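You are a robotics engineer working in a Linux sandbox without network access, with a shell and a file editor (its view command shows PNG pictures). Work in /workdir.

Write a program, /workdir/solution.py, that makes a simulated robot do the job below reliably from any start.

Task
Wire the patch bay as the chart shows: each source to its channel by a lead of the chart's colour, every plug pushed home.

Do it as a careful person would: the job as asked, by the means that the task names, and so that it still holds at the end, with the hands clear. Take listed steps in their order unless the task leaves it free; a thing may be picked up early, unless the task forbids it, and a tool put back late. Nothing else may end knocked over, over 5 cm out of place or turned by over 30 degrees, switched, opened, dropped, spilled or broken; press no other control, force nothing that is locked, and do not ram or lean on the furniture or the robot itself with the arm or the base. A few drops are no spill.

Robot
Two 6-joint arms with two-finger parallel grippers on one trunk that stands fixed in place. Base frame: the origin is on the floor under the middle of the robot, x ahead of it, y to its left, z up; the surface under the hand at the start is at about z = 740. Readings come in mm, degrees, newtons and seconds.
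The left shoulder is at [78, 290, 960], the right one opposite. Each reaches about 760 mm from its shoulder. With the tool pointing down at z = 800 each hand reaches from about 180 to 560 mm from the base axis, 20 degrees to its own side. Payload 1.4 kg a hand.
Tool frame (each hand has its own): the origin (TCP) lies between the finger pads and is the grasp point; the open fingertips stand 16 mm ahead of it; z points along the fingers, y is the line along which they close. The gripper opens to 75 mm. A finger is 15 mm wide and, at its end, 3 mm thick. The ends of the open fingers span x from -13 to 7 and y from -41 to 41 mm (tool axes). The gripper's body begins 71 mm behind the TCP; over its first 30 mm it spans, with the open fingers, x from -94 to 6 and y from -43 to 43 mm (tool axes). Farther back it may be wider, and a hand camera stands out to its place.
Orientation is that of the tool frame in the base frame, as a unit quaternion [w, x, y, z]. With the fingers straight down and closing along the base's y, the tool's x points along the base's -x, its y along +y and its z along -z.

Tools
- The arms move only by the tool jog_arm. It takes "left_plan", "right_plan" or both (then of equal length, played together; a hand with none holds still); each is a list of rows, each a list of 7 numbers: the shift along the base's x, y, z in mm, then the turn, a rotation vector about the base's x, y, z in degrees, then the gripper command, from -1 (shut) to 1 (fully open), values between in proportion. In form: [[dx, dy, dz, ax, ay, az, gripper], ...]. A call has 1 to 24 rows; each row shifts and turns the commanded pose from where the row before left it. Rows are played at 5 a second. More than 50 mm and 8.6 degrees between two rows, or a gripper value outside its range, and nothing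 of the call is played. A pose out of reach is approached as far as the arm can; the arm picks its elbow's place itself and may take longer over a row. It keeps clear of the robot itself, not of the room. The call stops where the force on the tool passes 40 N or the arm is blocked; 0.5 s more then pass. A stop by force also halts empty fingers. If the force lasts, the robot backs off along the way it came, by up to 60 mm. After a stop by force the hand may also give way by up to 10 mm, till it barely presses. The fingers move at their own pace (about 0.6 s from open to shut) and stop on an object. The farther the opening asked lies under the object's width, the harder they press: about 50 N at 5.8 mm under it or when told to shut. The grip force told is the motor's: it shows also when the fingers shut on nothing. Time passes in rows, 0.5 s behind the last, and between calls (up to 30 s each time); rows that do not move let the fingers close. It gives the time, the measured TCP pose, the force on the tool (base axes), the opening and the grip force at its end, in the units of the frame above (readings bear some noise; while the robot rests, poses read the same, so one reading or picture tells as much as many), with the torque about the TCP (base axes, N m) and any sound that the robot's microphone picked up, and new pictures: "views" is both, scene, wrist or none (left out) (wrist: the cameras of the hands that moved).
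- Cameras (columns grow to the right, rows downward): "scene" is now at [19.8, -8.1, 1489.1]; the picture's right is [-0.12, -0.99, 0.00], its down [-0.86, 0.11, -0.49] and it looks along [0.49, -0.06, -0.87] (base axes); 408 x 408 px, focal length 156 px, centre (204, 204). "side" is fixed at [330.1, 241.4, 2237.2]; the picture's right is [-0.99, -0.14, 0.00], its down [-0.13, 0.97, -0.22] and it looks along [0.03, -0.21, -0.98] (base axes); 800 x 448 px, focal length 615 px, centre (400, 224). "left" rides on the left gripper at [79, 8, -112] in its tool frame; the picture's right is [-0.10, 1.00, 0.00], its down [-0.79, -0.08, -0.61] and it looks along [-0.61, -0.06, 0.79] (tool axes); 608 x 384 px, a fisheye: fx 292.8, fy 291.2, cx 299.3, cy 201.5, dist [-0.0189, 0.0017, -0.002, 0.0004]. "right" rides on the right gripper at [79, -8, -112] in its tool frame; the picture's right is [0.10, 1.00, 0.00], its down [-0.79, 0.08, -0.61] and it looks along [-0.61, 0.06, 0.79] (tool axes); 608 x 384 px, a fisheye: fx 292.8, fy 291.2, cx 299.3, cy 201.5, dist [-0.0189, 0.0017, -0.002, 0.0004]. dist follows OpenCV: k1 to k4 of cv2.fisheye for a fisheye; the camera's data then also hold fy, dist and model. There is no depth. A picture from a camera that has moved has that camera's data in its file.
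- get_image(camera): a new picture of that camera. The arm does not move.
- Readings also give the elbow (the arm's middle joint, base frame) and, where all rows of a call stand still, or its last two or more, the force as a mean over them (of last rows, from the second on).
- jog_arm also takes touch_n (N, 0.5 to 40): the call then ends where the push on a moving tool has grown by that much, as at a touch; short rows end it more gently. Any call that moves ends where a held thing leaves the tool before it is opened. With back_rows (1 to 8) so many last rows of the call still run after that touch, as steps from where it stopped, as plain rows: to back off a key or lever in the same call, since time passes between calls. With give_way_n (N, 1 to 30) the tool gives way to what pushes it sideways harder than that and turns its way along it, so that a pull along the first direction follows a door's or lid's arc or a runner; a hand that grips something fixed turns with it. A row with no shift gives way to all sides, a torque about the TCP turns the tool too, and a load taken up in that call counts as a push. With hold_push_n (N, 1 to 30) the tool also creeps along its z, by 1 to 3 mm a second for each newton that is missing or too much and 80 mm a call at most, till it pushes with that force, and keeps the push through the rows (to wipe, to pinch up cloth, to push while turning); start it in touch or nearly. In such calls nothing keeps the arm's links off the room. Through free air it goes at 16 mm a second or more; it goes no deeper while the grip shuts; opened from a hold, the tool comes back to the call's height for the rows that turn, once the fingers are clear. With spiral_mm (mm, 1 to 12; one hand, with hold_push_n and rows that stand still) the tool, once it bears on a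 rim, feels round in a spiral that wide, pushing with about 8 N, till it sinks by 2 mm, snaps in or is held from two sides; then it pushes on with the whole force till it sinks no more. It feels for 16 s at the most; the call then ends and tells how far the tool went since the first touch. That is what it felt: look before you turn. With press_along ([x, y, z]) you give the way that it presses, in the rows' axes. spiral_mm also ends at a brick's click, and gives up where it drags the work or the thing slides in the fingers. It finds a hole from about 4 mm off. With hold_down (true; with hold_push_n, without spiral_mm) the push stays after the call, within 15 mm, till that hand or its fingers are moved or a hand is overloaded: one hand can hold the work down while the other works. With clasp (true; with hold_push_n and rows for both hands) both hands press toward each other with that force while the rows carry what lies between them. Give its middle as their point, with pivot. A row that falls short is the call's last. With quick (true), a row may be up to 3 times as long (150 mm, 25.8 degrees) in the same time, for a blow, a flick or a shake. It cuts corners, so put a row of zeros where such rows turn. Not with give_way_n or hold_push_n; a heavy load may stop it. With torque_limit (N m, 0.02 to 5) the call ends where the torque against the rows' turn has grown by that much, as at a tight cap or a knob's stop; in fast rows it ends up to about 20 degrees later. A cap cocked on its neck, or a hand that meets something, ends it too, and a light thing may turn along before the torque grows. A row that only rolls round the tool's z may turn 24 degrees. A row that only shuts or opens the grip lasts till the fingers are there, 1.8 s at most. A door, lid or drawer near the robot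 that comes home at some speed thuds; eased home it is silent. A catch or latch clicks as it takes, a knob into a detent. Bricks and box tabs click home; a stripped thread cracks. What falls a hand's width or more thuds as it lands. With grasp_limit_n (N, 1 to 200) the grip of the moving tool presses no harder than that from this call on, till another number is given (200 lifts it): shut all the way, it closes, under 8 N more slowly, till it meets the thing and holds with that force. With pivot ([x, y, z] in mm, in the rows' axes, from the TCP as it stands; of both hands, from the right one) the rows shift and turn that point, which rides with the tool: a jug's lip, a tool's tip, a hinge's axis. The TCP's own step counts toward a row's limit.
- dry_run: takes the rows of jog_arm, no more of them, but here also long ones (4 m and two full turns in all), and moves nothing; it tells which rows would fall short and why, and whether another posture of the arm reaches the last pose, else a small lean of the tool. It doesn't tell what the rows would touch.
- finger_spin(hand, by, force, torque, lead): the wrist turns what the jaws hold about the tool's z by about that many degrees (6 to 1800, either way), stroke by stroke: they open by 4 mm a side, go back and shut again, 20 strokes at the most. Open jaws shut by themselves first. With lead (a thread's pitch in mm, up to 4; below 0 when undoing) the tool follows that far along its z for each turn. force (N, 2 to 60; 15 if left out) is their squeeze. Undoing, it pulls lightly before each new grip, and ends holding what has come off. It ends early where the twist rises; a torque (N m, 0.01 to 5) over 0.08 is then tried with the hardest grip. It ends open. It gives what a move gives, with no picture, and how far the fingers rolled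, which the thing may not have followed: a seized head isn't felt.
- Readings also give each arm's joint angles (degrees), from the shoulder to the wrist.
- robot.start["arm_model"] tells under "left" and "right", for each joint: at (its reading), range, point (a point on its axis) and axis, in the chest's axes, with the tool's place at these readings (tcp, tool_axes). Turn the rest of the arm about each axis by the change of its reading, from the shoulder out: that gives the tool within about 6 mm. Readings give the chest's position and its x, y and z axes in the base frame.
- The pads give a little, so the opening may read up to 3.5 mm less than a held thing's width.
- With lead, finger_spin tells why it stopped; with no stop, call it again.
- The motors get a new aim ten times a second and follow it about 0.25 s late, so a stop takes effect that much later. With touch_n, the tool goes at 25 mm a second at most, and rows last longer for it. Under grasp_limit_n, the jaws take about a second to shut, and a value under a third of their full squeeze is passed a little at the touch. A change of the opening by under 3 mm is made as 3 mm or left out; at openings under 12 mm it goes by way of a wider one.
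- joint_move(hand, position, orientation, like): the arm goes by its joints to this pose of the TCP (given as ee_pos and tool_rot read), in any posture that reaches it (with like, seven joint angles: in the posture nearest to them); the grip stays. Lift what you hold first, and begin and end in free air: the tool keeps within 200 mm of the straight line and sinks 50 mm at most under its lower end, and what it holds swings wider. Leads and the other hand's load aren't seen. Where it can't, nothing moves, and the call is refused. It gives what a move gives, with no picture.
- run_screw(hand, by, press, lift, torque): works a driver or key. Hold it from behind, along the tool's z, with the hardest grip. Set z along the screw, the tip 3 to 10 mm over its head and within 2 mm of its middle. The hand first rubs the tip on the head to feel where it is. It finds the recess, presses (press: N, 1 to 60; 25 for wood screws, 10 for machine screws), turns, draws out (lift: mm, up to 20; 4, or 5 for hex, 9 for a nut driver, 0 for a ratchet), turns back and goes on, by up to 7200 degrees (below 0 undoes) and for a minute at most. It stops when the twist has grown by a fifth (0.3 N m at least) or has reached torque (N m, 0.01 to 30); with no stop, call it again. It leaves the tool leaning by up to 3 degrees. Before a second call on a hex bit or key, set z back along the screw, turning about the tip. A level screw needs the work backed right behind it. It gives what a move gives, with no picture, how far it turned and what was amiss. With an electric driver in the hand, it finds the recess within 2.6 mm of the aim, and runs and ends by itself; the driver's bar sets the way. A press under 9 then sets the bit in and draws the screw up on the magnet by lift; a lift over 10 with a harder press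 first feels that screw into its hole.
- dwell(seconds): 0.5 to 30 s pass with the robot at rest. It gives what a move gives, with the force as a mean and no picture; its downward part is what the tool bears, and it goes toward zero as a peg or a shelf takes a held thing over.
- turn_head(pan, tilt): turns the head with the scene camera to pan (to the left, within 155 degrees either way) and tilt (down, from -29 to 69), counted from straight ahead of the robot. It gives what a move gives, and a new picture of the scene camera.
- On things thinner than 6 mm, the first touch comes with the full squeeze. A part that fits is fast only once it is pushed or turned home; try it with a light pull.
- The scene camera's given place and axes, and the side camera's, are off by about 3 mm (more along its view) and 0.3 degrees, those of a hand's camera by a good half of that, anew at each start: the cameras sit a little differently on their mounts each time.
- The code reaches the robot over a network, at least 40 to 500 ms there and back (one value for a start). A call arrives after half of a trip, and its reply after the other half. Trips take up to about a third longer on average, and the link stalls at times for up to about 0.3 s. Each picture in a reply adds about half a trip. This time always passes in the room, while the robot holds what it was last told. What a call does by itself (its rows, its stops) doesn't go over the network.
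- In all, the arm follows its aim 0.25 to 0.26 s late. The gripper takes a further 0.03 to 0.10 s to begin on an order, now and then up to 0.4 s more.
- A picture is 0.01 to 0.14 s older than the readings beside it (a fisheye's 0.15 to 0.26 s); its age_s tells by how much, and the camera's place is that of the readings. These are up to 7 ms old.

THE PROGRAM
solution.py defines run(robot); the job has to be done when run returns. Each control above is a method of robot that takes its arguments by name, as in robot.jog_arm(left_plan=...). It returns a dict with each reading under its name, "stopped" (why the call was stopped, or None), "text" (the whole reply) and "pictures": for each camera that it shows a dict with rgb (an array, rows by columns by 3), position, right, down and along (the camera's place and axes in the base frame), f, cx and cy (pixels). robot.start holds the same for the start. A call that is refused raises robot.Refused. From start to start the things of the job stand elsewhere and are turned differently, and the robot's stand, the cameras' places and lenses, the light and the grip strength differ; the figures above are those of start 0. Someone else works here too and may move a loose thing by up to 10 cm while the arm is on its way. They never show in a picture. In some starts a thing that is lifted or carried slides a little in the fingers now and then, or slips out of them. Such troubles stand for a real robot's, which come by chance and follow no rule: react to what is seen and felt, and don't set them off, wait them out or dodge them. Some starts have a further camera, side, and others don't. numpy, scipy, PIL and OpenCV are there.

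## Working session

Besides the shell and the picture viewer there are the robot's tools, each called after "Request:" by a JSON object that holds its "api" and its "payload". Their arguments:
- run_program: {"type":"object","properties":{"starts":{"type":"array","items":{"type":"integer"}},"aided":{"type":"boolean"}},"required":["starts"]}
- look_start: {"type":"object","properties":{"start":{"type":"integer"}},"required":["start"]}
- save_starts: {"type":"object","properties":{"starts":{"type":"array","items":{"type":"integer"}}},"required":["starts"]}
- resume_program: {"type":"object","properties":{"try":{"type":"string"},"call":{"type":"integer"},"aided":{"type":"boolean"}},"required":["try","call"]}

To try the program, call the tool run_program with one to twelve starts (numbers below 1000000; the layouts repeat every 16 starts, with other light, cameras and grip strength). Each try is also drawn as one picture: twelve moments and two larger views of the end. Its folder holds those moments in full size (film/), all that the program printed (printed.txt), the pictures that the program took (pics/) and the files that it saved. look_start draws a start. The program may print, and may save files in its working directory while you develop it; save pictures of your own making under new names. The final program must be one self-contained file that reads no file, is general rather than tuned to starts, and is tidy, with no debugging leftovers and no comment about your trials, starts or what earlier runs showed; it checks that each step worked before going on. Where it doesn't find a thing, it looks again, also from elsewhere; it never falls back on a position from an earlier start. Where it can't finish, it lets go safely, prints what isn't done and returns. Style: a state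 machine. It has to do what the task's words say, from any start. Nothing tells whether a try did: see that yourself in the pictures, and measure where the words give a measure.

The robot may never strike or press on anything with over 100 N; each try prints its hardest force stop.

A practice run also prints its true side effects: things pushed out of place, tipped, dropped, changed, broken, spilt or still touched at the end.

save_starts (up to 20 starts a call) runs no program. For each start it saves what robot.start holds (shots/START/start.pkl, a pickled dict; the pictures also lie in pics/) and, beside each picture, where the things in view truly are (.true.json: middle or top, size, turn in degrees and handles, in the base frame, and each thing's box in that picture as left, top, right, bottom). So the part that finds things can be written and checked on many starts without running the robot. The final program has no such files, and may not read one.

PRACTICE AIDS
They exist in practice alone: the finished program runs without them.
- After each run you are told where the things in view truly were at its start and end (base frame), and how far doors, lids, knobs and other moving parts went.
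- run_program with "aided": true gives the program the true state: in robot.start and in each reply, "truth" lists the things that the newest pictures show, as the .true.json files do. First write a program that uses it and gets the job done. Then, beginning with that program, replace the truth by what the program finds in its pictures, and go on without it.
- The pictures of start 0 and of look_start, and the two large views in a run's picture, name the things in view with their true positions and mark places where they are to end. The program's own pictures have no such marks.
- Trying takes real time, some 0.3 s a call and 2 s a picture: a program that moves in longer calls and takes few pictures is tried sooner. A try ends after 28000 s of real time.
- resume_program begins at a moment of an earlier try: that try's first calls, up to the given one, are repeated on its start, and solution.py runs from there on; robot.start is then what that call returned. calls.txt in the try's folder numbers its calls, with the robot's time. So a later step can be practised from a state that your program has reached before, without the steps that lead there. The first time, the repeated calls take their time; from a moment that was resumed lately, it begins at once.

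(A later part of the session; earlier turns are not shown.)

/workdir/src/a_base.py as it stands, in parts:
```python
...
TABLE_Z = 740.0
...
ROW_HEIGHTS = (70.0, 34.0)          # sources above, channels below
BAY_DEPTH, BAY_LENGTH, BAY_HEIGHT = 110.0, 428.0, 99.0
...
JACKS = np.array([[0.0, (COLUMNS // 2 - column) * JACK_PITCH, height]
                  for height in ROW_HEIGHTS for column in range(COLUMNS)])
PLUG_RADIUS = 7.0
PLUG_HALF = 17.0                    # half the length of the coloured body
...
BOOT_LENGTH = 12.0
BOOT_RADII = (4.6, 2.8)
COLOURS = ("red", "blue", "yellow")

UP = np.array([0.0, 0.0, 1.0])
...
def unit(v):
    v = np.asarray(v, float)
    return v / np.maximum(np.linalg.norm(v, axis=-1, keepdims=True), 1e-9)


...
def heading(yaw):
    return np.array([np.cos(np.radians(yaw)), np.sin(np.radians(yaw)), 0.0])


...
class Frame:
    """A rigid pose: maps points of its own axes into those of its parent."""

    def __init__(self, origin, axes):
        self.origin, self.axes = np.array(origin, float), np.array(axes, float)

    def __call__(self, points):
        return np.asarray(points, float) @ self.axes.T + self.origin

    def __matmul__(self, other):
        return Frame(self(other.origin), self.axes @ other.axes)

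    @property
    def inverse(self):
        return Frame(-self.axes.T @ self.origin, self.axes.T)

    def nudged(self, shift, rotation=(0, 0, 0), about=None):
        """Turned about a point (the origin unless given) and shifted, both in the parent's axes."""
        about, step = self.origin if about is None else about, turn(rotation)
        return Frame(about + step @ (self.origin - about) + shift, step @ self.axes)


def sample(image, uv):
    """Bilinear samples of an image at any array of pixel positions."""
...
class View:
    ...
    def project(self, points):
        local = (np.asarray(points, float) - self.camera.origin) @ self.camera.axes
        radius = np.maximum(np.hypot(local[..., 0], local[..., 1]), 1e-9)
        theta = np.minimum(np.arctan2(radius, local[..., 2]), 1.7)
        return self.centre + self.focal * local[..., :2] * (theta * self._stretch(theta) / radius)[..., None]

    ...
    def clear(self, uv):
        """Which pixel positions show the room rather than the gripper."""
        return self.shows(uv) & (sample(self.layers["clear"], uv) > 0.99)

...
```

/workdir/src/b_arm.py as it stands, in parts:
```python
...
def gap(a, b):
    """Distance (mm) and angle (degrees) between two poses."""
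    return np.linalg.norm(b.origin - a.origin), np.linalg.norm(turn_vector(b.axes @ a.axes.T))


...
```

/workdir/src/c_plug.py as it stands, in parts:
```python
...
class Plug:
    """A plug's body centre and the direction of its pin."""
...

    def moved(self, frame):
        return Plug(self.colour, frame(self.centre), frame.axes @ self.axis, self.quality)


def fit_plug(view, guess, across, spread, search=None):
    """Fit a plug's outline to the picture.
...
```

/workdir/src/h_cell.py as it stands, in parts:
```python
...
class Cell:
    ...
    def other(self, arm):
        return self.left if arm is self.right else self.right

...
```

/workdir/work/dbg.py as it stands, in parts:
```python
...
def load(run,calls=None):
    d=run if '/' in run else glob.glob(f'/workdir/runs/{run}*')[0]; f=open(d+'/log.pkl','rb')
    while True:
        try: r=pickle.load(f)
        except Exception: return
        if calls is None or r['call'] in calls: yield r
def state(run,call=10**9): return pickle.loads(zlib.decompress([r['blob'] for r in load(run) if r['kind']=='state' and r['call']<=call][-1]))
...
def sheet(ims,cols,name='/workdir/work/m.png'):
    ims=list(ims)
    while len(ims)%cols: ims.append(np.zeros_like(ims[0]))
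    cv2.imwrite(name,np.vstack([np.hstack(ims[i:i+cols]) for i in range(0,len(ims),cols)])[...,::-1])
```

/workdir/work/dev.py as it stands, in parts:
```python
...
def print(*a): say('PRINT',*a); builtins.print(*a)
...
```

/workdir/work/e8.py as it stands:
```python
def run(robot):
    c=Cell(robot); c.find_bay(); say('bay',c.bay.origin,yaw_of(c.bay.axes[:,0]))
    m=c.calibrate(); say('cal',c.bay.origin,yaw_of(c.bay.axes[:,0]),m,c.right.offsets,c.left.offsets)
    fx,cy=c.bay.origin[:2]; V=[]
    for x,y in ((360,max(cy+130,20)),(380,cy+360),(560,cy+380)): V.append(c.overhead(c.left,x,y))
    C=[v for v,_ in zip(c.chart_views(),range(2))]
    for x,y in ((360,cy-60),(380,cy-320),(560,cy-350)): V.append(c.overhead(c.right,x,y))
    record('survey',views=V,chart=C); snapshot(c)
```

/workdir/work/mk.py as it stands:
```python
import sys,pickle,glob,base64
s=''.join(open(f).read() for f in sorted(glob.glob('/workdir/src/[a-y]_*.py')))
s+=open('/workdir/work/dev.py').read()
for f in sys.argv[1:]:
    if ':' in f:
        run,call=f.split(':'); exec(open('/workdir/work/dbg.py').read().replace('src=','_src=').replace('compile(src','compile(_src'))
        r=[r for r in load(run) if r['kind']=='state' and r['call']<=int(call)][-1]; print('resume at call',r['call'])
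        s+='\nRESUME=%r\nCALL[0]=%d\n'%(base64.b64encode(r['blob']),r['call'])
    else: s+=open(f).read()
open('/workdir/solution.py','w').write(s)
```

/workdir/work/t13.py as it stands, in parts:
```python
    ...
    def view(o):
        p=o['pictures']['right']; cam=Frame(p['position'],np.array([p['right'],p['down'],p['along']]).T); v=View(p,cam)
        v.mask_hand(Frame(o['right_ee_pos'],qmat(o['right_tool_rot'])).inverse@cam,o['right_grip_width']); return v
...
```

View /workdir/work/m.png

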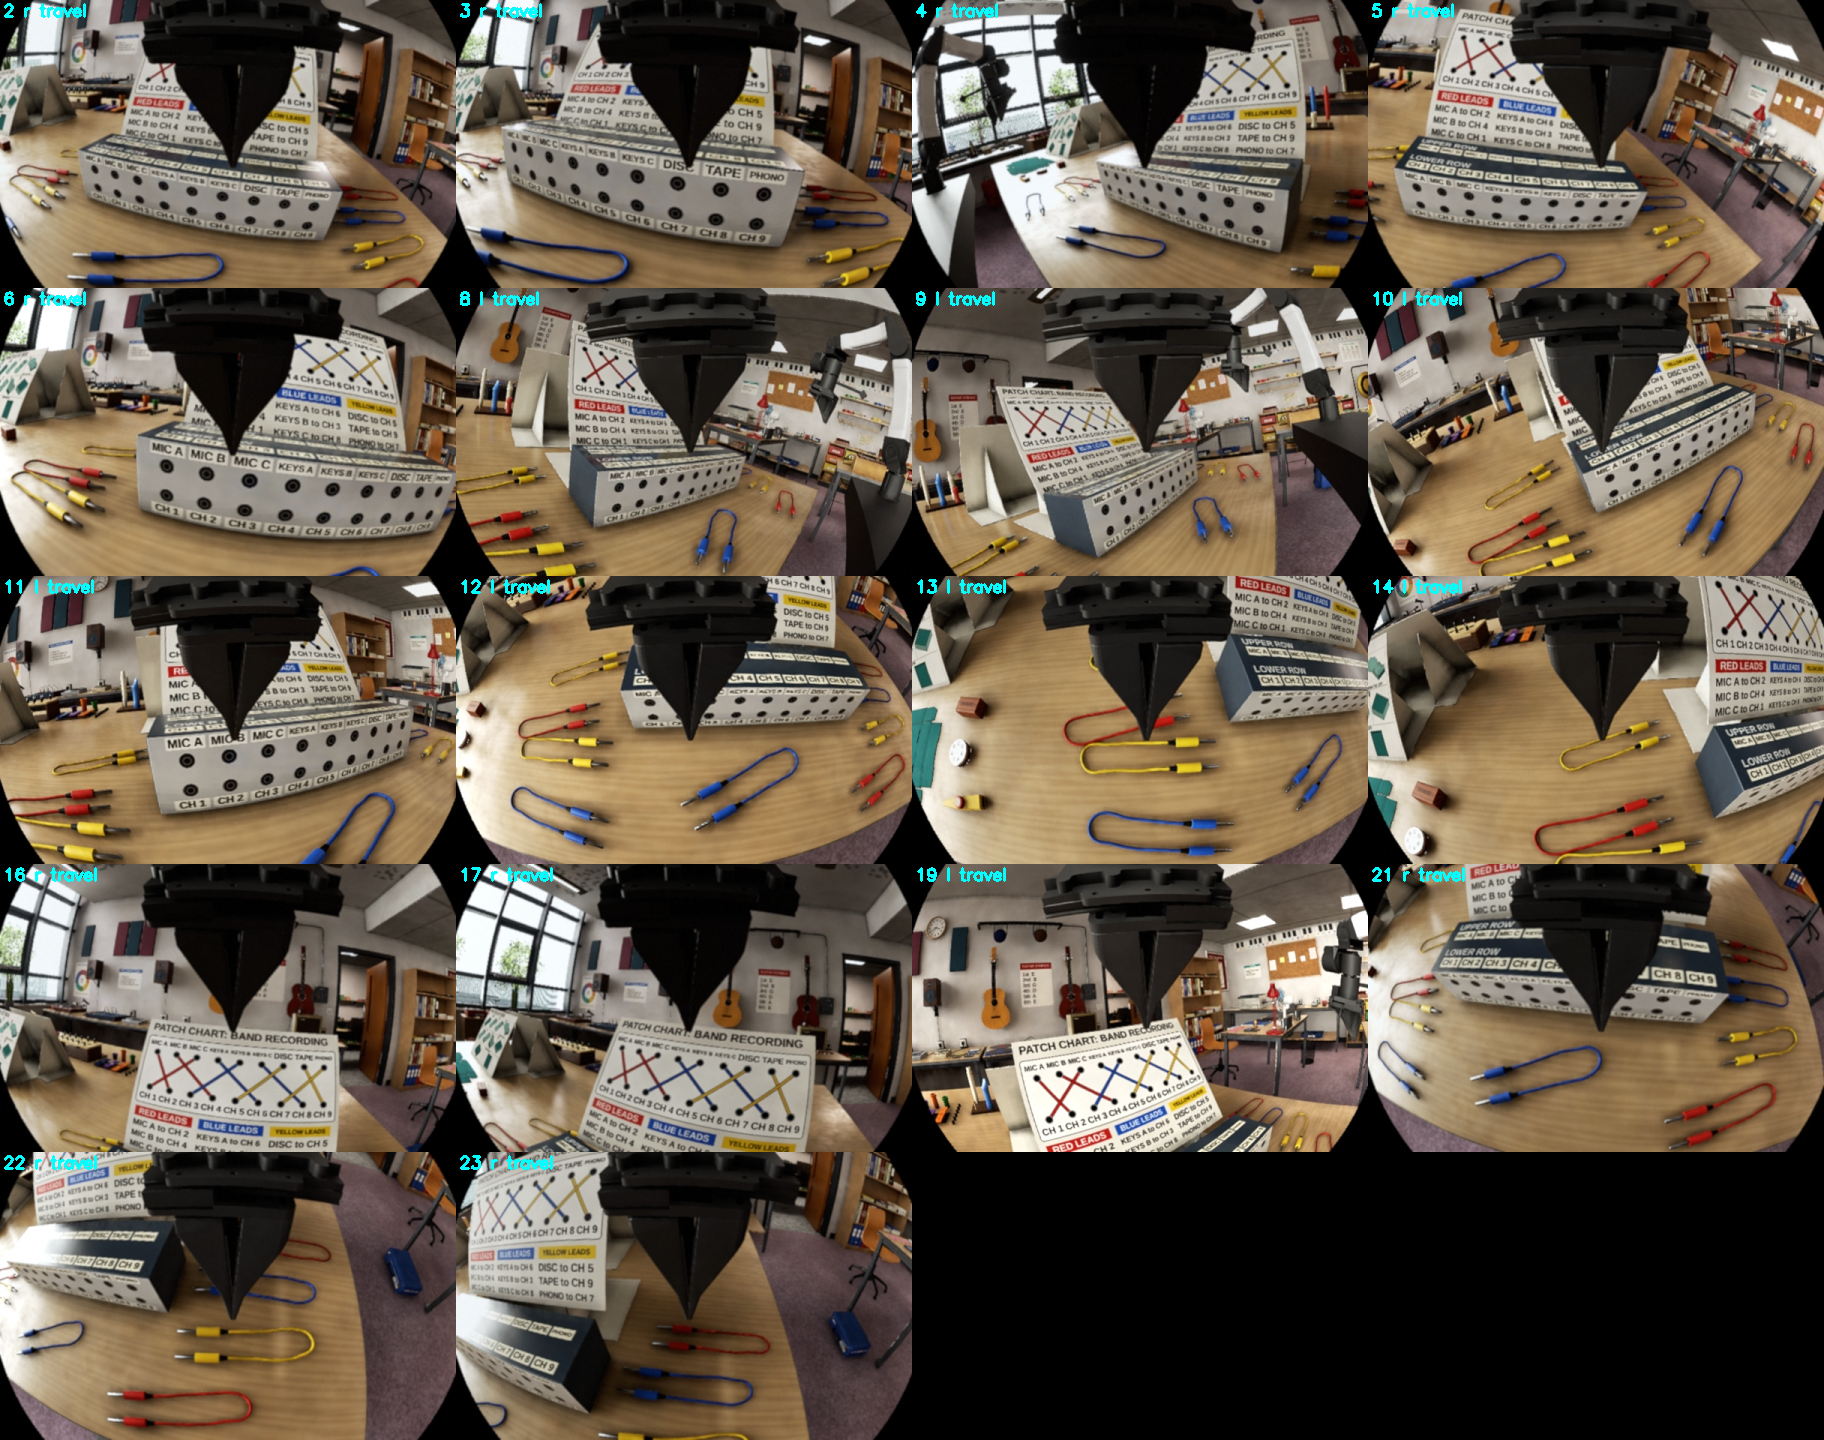

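```bash
cd /workdir && cat > src/e_table.py <<'EOF'


# ---------------------------------------------------------------------------
# What lies on the table
# ---------------------------------------------------------------------------

def bay_hides(bay, eye, points):
    """Which points lie in, or from the eye behind, the bay and the plugs that stand out of it."""
    eye, points = bay.inverse(eye), bay.inverse(points)
    hidden = np.zeros(points.shape[:-1], bool)
    for low, high in (((0, -BAY_LENGTH / 2, -10), (400, BAY_LENGTH / 2, BAY_HEIGHT)),
                      ((-2 * PLUG_HALF, JACKS[-1, 1], ROW_HEIGHTS[1]), (0, JACKS[0, 1], ROW_HEIGHTS[0]))):
        ends = (np.array([low, high]) - eye) / (points - eye + 1e-6)[..., None, :]
        hidden |= ends.min(-2).max(-1) < np.minimum(ends.max(-2).min(-1), 1)
    return hidden


def table_shows(view, bay, points, slant=60.0):
    """Which points of the table the picture shows, and steeply enough."""
    steep = unit(view.camera.origin - points)[..., 2] > np.cos(np.radians(slant))
    return steep & view.clear(view.project(points)) & ~bay_hides(bay, view.camera.origin, points)


def tint(view, colour):
    """How clearly each pixel has a lead's colour rather than the table's, from 0 to 1."""
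    if "tint " + colour not in view.layers:
        layer = view.layer(colour)
        small = np.clip(cv2.resize(layer, None, fx=0.25, fy=0.25, interpolation=cv2.INTER_AREA) * 255, 12, 255)
        table = cv2.resize(cv2.medianBlur(small.astype(np.uint8), 21), layer.shape[::-1]) / np.float32(255)
        view.layers["tint " + colour] = np.clip((layer - table - 0.03) / 0.25, 0, 1)
    return view.layers["tint " + colour]


def lying_plug(view, guess, search=None):
    """Fit a plug that lies on the table."""
    return fit_plug(view, guess, np.cross(UP, guess.axis), (8, 8, 0.3, 15, 3), search)


def boot_evidence(view, plug):
    """Above zero if the black boot and the cord show behind the plug rather than before it."""
    def darkest(sense):
        points = plug.centre + sense * np.outer([20.5, 23, 25.5], plug.axis)
        return np.log(sample(view.layer("grey"), view.project(points)).mean() + 10)

    def cord(sense):
        points = (plug.centre - 2 * UP + sense * np.array([33, 37, 41, 45])[:, None, None] * plug.axis
                  + np.outer(np.arange(-5, 6), np.cross(UP, plug.axis)))
        return sample(tint(view, plug.colour), view.project(points)).max(1).mean()

    return darkest(1) - darkest(-1) + 1.5 * (cord(-1) - cord(1))


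def find_plugs(view, bay, slant=60.0):
    """The plugs that a picture shows lying on the table."""
    step, eye = 1.5, view.camera.origin
    reach = (eye[2] - TABLE_Z) * np.tan(np.radians(slant))
    xs, ys = np.arange(max(eye[0] - reach, 200), min(eye[0] + reach, 800), step), eye[1] + np.arange(-reach, reach, step)
    grid = np.stack(np.meshgrid(xs, ys, TABLE_Z + PLUG_RADIUS), -1)[:, :, 0]
    uv, shown = view.project(grid), table_shows(view, bay, grid, slant)
    x, y = np.meshgrid(*[np.arange(-18, 19) * step] * 2)
    yaws, plugs = np.arange(0, 180, 15), []
    for colour in COLOURS:
        image, scores = sample(tint(view, colour), uv) * shown, []
        for c, s, _ in map(heading, yaws):
            along, across = np.abs(c * x + s * y), np.abs(c * y - s * x)
            body, ends = (along < 15) & (across < 5.5), (along > 19) & (along < 26) & (across < 6)
            scores.append(cv2.filter2D(image, -1, body / body.sum() - 0.3 * ends / ends.sum()))
        score, best = np.max(scores, 0), np.argmax(scores, 0)
        for _ in range(12):
            at = np.unravel_index(score.argmax(), score.shape)
            if score[at] < 0.45:
                break
            plug = Plug(colour, grid[at], heading(yaws[best[at]]))
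            plug = lying_plug(view, plug)
            evidence = boot_evidence(view, plug)
            plug = lying_plug(view, Plug(colour, plug.centre, plug.axis * np.sign(evidence)))
            plug.note = (score[at], abs(evidence))
            offset = grid - grid[at]
            along = offset @ heading(yaws[best[at]])
            score[(np.abs(along) < 26) & (np.sum(offset ** 2, -1) - along ** 2 < 11 ** 2)] = 0
            whole = table_shows(view, bay, plug.centre + np.outer([-20, 20], plug.axis), slant + 3).all()
            if whole and plug.quality > 0.5 and abs(evidence) > 0.25 and not any(plug.gap(other) < 10 for other in plugs):
                plugs.append(plug)
    return plugs


def trace_cord(view, plug):
    """Follow a plug's cord over the table, as far as a cord is long."""
    step, bends = 9.0, np.arange(-36, 37, 6.0)
    own = tint(view, plug.colour)
    cover = 0.45 * np.max([tint(view, colour) for colour in COLOURS], 0)
    image = cv2.GaussianBlur(np.maximum(own, cover), (0, 0), 0.7)
    paths, yaws, scores = plug.boot[None, None], np.array([plug.yaw + 180]), np.zeros(1)
    for count in range(int(CORD_LENGTH / step)):
        yaws = yaws[:, None] + bends
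        stride = step * np.stack([np.cos(np.radians(yaws)), np.sin(np.radians(yaws)), 0 * yaws - 0.18 * (count < 3)], -1)
        points = paths[:, None, None, -1] + stride[:, :, None] * np.array([[0.33], [0.67], [1.0]])
        gains = sample(image, view.project(points)).mean(-1) - 0.25 * (bends / 36) ** 2
        scores, ends = (scores[:, None] + gains).ravel(), points[:, :, -1].reshape(-1, 3)
        order = np.argsort(-scores)[:400]
        _, distinct = np.unique(np.column_stack([ends[order, :2] // 3, yaws.ravel()[order] // 12]), axis=0, return_index=True)
        keep = order[np.sort(distinct)[:60]]
        paths = np.concatenate([paths[keep // len(bends)], ends[keep, None]], 1)
        yaws, scores = yaws.ravel()[keep], scores[keep]
    return paths[0], sample(own, view.project(paths[0]))
EOF
python3 - <<'EOF'
p='/workdir/src/c_plug.py'; s=open(p).read()
s=s.replace('''    @property
    def yaw(self):''','''    @property
    def boot(self):
        return self.centre - (PLUG_HALF + BOOT_LENGTH) * self.axis

    @property
    def yaw(self):''')
s=s.replace('''    def moved(self, frame):''','''    def gap(self, other):
        return float(np.linalg.norm(self.centre - other.centre))

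    def moved(self, frame):''')
open(p,'w').write(s)
p='/workdir/src/a_base.py'; s=open(p).read()
s=s.replace('''COLOURS =''','''CORD_LENGTH = 270.0
COLOURS =''')
open(p,'w').write(s)
EOF
cat > work/t16.py <<'EOF'
exec(open('/workdir/work/dbg.py').read())
ims=[]
for run in sys.argv[1:]:
    c=state(run); V=[r for r in load(run) if r['kind']=='survey'][0]['views']
    for v in V:
        t=time.time(); P=find_plugs(v,c.bay); t1=time.time()-t
        im=v.rgb.copy()
        for p in P:
            path,own=trace_cord(v,p)
            d=[(np.linalg.norm(path[-1]-q.boot)) for q in P if q is not p and q.colour==p.colour]
            print(' ',p.colour[0],p.centre[:2].round(0),round(p.yaw),'q %.2f'%p.quality,np.round(p.note,2),'own %.2f'%own.mean(),'end',np.round(min(d)) if d else None,end=';')
            cv2.arrowedLine(im,*[tuple(np.round(v.project(x)).astype(int).tolist()) for x in (p.centre,p.tip)],(0,255,0),1,tipLength=.3)
            for q in v.project(path): cv2.circle(im,tuple(np.round(q).astype(int).tolist()),1,(255,0,255),-1)
        print('\n',len(P),'%.2f %.2f'%(t1,time.time()-t))
        ims.append(im[::-1,::-1])
sheet(ims,3)
EOF
python3 work/t16.py 010_start0 010_start6
```

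```text
  r [499. 232.] -90 q 0.89 [0.97 1.86] own 0.82 end 13.0;  r [539. 237.] -91 q 0.86 [0.97 1.71] own 0.83 end 13.0;  r [ 280. -293.] 101 q 0.88 [0.88 1.8 ] own 0.90 end 17.0;  r [ 320. -286.] 101 q 0.89 [0.86 1.81] own 0.92 end 24.0;  b [298. 209.] -103 q 0.89 [0.97 0.79] own 0.30 end 253.0;  b [329.  -8.] 113 q 0.83 [0.97 2.76] own 0.92 end 27.0;  b [337. 199.] -105 q 0.90 [0.97 1.27] own 0.29 end 252.0;  b [366.   7.] 116 q 0.80 [0.96 2.83] own 0.93 end 27.0;  y [422. 206.] -97 q 0.89 [0.93 1.62] own 0.89 end 9.0;  y [462. 202.] -100 q 0.92 [0.92 1.4 ] own 0.89 end 13.0;  y [ 435. -383.] 95 q 0.88 [0.86 0.8 ] own 0.70 end 21.0;  y [ 395. -386.] 95 q 0.87 [0.84 0.96] own 0.70 end 22.0;
 12 0.93 1.09
  r [544. 581.] -166 q 0.53 [0.98 0.46] own 0.08 end None;  b [330. 197.] -102 q 0.83 [0.99 2.61] own 1.00 end 11.0;  b [292. 205.] -102 q 0.78 [0.99 2.65] own 1.00 end 10.0;  b [331. -11.] 114 q 0.95 [0.91 1.17] own 0.44 end 19.0;  b [368.   5.] 114 q 0.95 [0.9  0.95] own 0.43 end 19.0;  y [455. 203.] -94 q 0.86 [0.97 2.51] own 0.99 end 12.0;  y [415. 206.] -94 q 0.83 [0.96 2.48] own 0.99 end 13.0;  y [369. 564.] -79 q 0.56 [0.68 1.11] own 0.05 end 613.0;
 8 0.97 1.08
  r [551. 580.] -161 q 0.55 [0.99 0.27] own 0.08 end 523.0;  r [497. 235.] -80 q 0.79 [0.97 2.72] own 1.00 end 9.0;  r [537. 241.] -80 q 0.73 [0.96 2.39] own 1.00 end 8.0;  y [461. 202.] -96 q 0.84 [0.97 2.73] own 1.00 end 358.0;  y [695. 202.] -76 q 0.78 [0.96 3.  ] own 0.94 end 16.0;  y [656. 192.] -76 q 0.77 [0.96 3.36] own 0.95 end 15.0;
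 6 0.85 0.93
  r [ 658. -421.] 98 q 0.83 [0.96 2.6 ] own 0.68 end 30.0;  r [ 617. -421.] 99 q 0.86 [0.95 1.37] own 0.68 end 31.0;  r [ 286. -296.] 102 q 0.88 [0.92 2.36] own 0.99 end 24.0;  r [ 326. -286.] 103 q 0.82 [0.91 2.38] own 0.98 end 28.0;  r [480. 241.] 91 q 0.55 [0.78 0.48] own 0.02 end 292.0;  b [ 518. -384.] 99 q 0.92 [0.99 0.53] own 0.11 end 675.0;  b [320.  -8.] 114 q 0.85 [0.98 3.87] own 0.95 end 13.0;  b [357.   9.] 113 q 0.81 [0.98 3.96] own 0.93 end 13.0;  b [279. 208.] 86 q 0.55 [0.57 1.69] own 0.00 end 87.0;  y [ 445. -373.] 95 q 0.86 [0.9  1.65] own 0.95 end 6.0;  y [ 405. -380.] 98 q 0.88 [0.89 1.39] own 0.95 end 12.0;
 11 0.97 1.13
  r [ 323. -277.] 101 q 0.74 [0.97 3.78] own 1.00 end 16.0;  r [ 284. -285.] 102 q 0.80 [0.97 3.79] own 1.00 end 18.0;  b [ 628. -736.] -19 q 0.68 [0.88 1.  ] own 0.97 end 71.0;  b [ 574. -815.] 178 q 0.50 [0.85 1.65] own 1.00 end 64.0;  b [ 546. -755.] 86 q 0.52 [0.85 0.91] own 0.97 end 49.0;  y [ 398. -373.] 95 q 0.88 [0.98 3.32] own 1.00 end 15.0;  y [ 439. -369.] 96 q 0.86 [0.98 3.06] own 1.00 end 17.0;
 7 0.96 1.05
  r [ 613. -416.] 89 q 0.86 [0.97 2.82] own 1.00 end 23.0;  r [ 653. -418.] 89 q 0.81 [0.95 2.45] own 0.99 end 22.0;  b [ 513. -379.] 92 q 0.93 [0.99 2.85] own 0.89 end 19.0;  b [ 553. -378.] 92 q 0.89 [0.99 2.55] own 0.89 end 17.0;
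 4 0.86 0.91
  r [ 437. -364.] 109 q 0.83 [0.87 1.43] own 0.52 end 13.0;  r [ 400. -378.] 109 q 0.90 [0.86 1.44] own 0.52 end 20.0;  b [371.  41.] -87 q 0.79 [0.98 2.25] own 0.72 end 19.0;  b [411.  46.] -87 q 0.81 [0.98 2.28] own 0.74 end 19.0;  b [462. -81.] 105 q 0.89 [0.97 1.69] own 0.11 end 270.0;  b [423. -88.] 105 q 0.83 [0.96 1.5 ] own 0.21 end 46.0;  y [510. 112.] -93 q 0.84 [0.96 2.44] own 0.93 end 14.0;  y [469. 115.] -95 q 0.86 [0.95 2.34] own 0.94 end 15.0;  y [409. 493.] -113 q 0.52 [0.89 1.12] own 0.22 end 304.0;  y [412. 471.] 116 q 0.54 [0.75 1.38] own 0.34 end 44.0;
 10 0.89 1.03
  r [615. 500.] -10 q 0.50 [0.9  0.29] own 0.15 end 242.0;  r [607. 538.] 77 q 0.73 [0.69 1.22] own 0.79 end 27.0;  b [374.  43.] -83 q 0.74 [0.97 3.44] own 0.96 end 12.0;  b [413.  47.] -82 q 0.74 [0.97 3.06] own 0.97 end 13.0;  b [464. -78.] 101 q 0.93 [0.92 0.62] own 0.02 end 266.0;  b [424. -84.] 101 q 0.86 [0.89 0.41] own 0.08 end 252.0;  y [433. 479.] 103 q 0.52 [0.65 0.34] own 0.32 end None;
 7 0.97 1.07
  r [602.  92.] -90 q 0.80 [0.97 2.51] own 1.00 end 12.0;  r [562.  92.] -89 q 0.74 [0.96 2.75] own 1.00 end 11.0;  r [604. 529.] 72 q 0.53 [0.65 0.54] own 0.71 end 361.0;  b [430. -89.] 100 q 0.93 [0.89 0.38] own 0.06 end None;  y [515. 107.] -94 q 0.84 [0.97 2.82] own 0.99 end 14.0;  y [475. 110.] -93 q 0.80 [0.96 2.92] own 0.99 end 13.0;
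 6 1.02 1.11
  r [ 428. -373.] 112 q 0.83 [0.94 2.76] own 0.97 end 28.0;  r [ 390. -386.] 111 q 0.88 [0.94 2.53] own 0.97 end 24.0;  b [450. -84.] 98 q 0.88 [0.99 3.95] own 0.45 end 179.0;  b [411. -91.] 99 q 0.82 [0.98 3.73] own 0.48 end 197.0;  b [ 588. -524.] 104 q 0.89 [0.97 0.95] own 0.51 end 49.0;  b [ 554. -517.] 97 q 0.92 [0.97 1.38] own 0.14 end 105.0;  b [358.  38.] -84 q 0.90 [0.9  0.75] own 0.27 end 266.0;  b [398.  43.] -85 q 0.89 [0.9  0.66] own 0.25 end 268.0;  b [ 606. -731.] -169 q 0.65 [0.57 1.74] own 0.29 end 328.0;  y [ 504. -487.] 97 q 0.87 [0.94 1.6 ] own 0.94 end 8.0;  y [ 465. -493.] 97 q 0.94 [0.93 1.37] own 0.94 end 11.0;  y [496. 107.] -96 q 0.93 [0.77 0.94] own 0.69 end 26.0;  y [456. 109.] -94 q 0.85 [0.67 1.31] own 0.68 end 16.0;
 13 1.00 1.19
  r [ 431. -368.] 106 q 0.83 [0.98 3.32] own 1.00 end 20.0;  r [ 393. -380.] 106 q 0.84 [0.97 3.41] own 1.00 end 19.0;  b [466. -80.] 96 q 0.82 [0.9  3.13] own 0.33 end 213.0;  b [426. -86.] 96 q 0.74 [0.86 3.2 ] own 0.62 end 15.0;  y [ 293. -697.] 87 q 0.55 [0.46 0.41] own 0.00 end None;
 5 1.06 1.13
  r [ 427. -366.] 107 q 0.83 [0.97 3.53] own 1.00 end 335.0;  r [ 667. -507.] 49 q 0.87 [0.96 3.61] own 0.96 end 282.0;  b [ 547. -517.] 90 q 0.91 [0.99 3.79] own 0.92 end 24.0;  b [ 581. -525.] 91 q 0.87 [0.99 3.12] own 0.92 end 23.0;  b [ 587. -940.] 163 q 0.50 [0.85 1.63] own 1.00 end 405.0;  y [ 459. -489.] 96 q 0.89 [0.98 3.56] own 0.99 end 16.0;  y [ 499. -486.] 97 q 0.89 [0.98 3.37] own 0.99 end 17.0;
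 7 1.09 1.20
```

View /workdir/work/m.png

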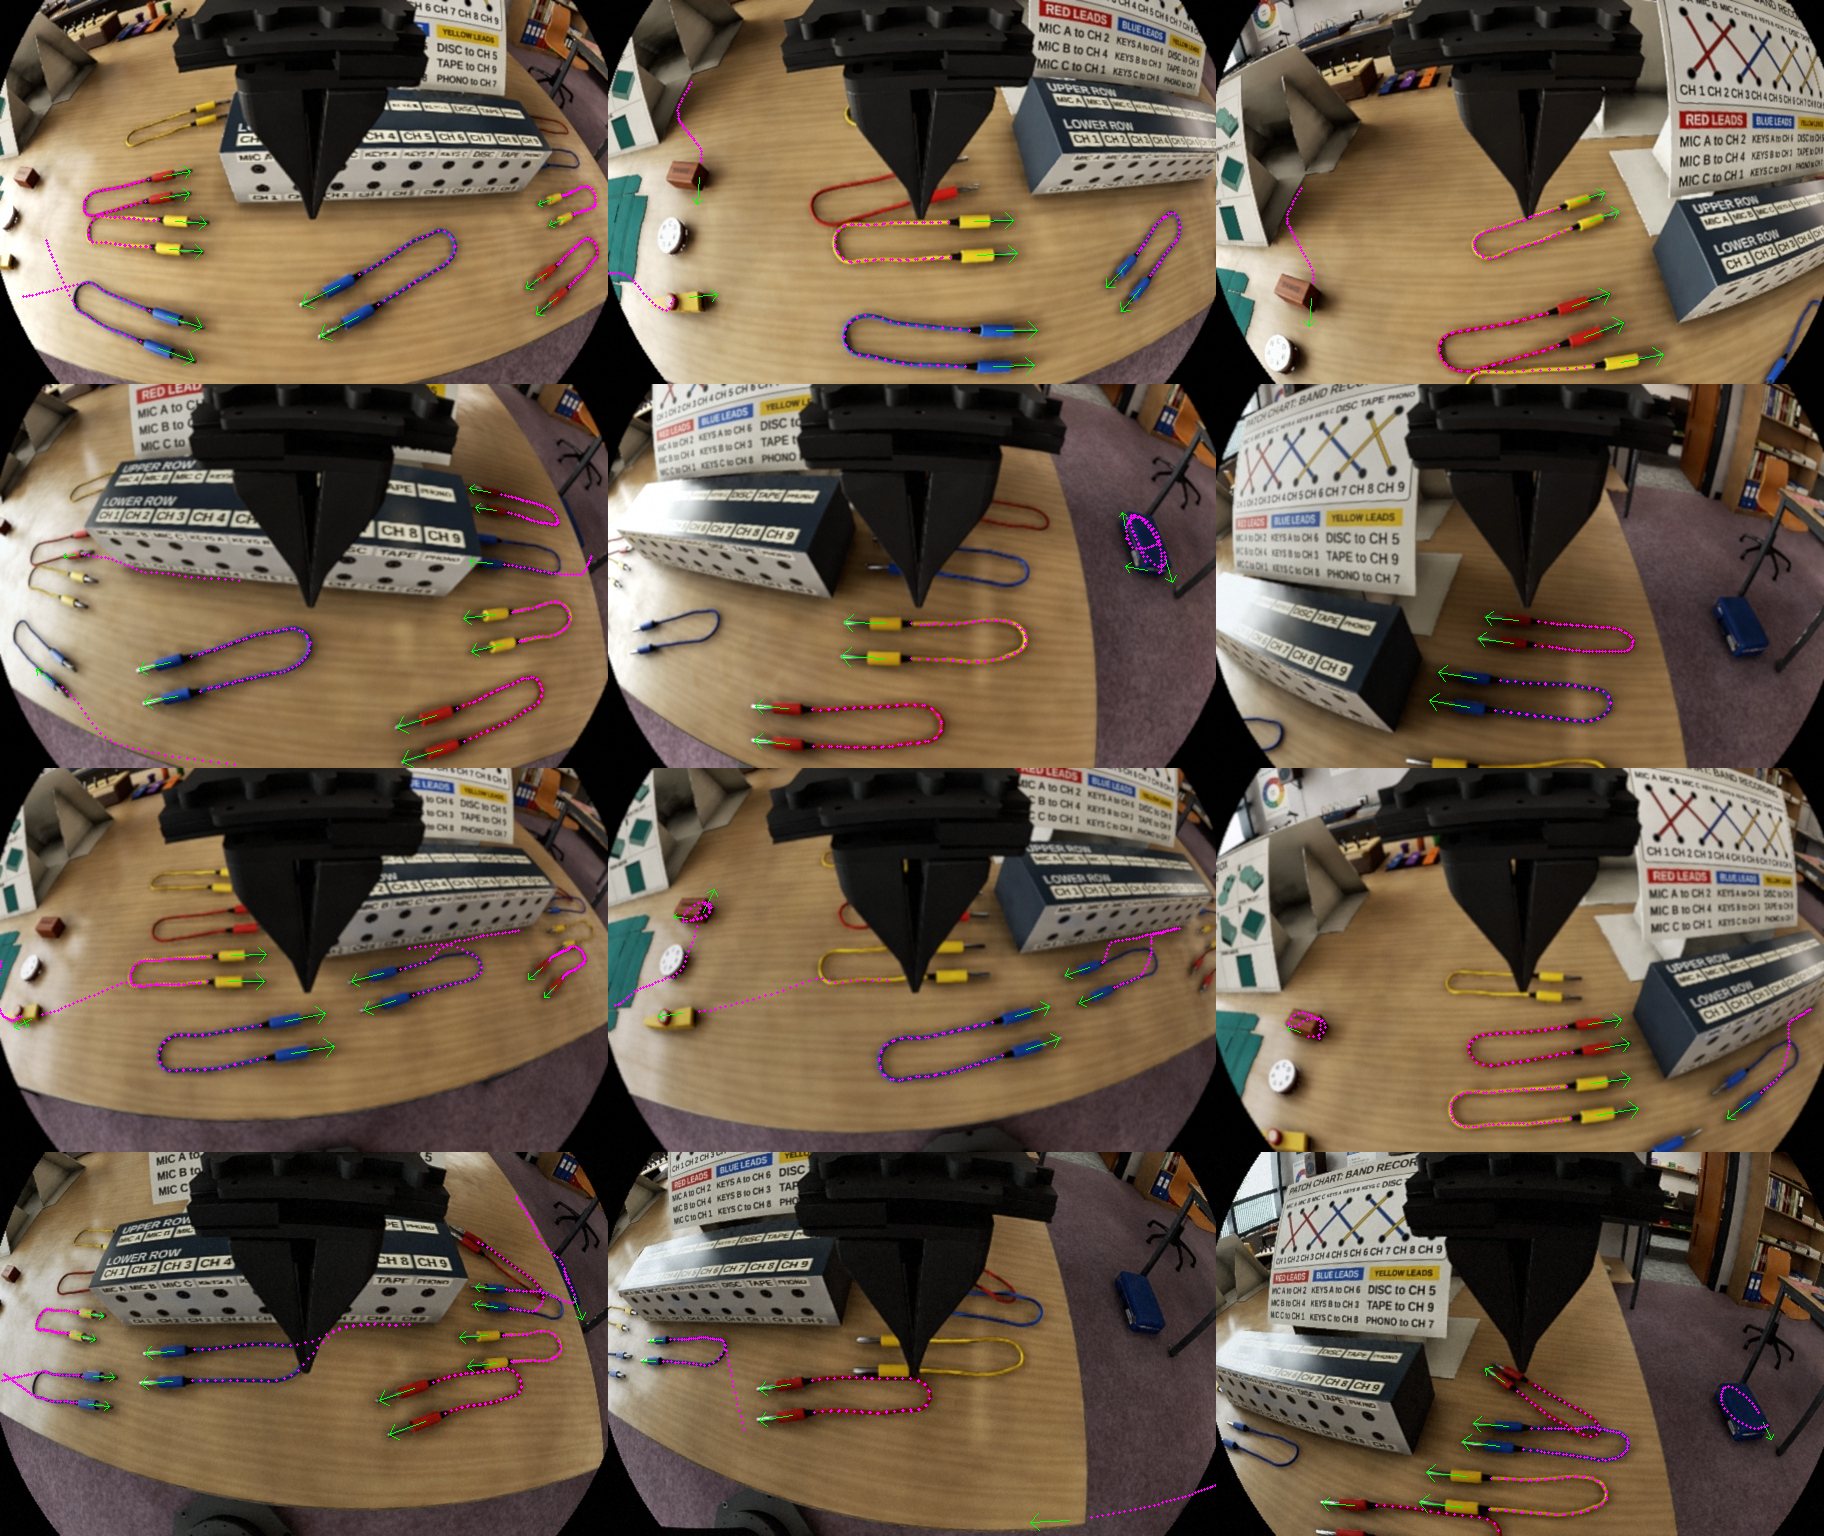

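```bash
cd /workdir && sed -i 's/(560,cy-350)/(600,cy-340)/; s/(560,cy+380)/(590,cy+370)/; s/C=\[v for v,_ in zip(c.chart_views(),range(2))\]/C=list(itertools.islice(c.chart_views(),2))/' work/e8.py && python3 work/mk.py work/e8.py
```

```text
(no output)
```

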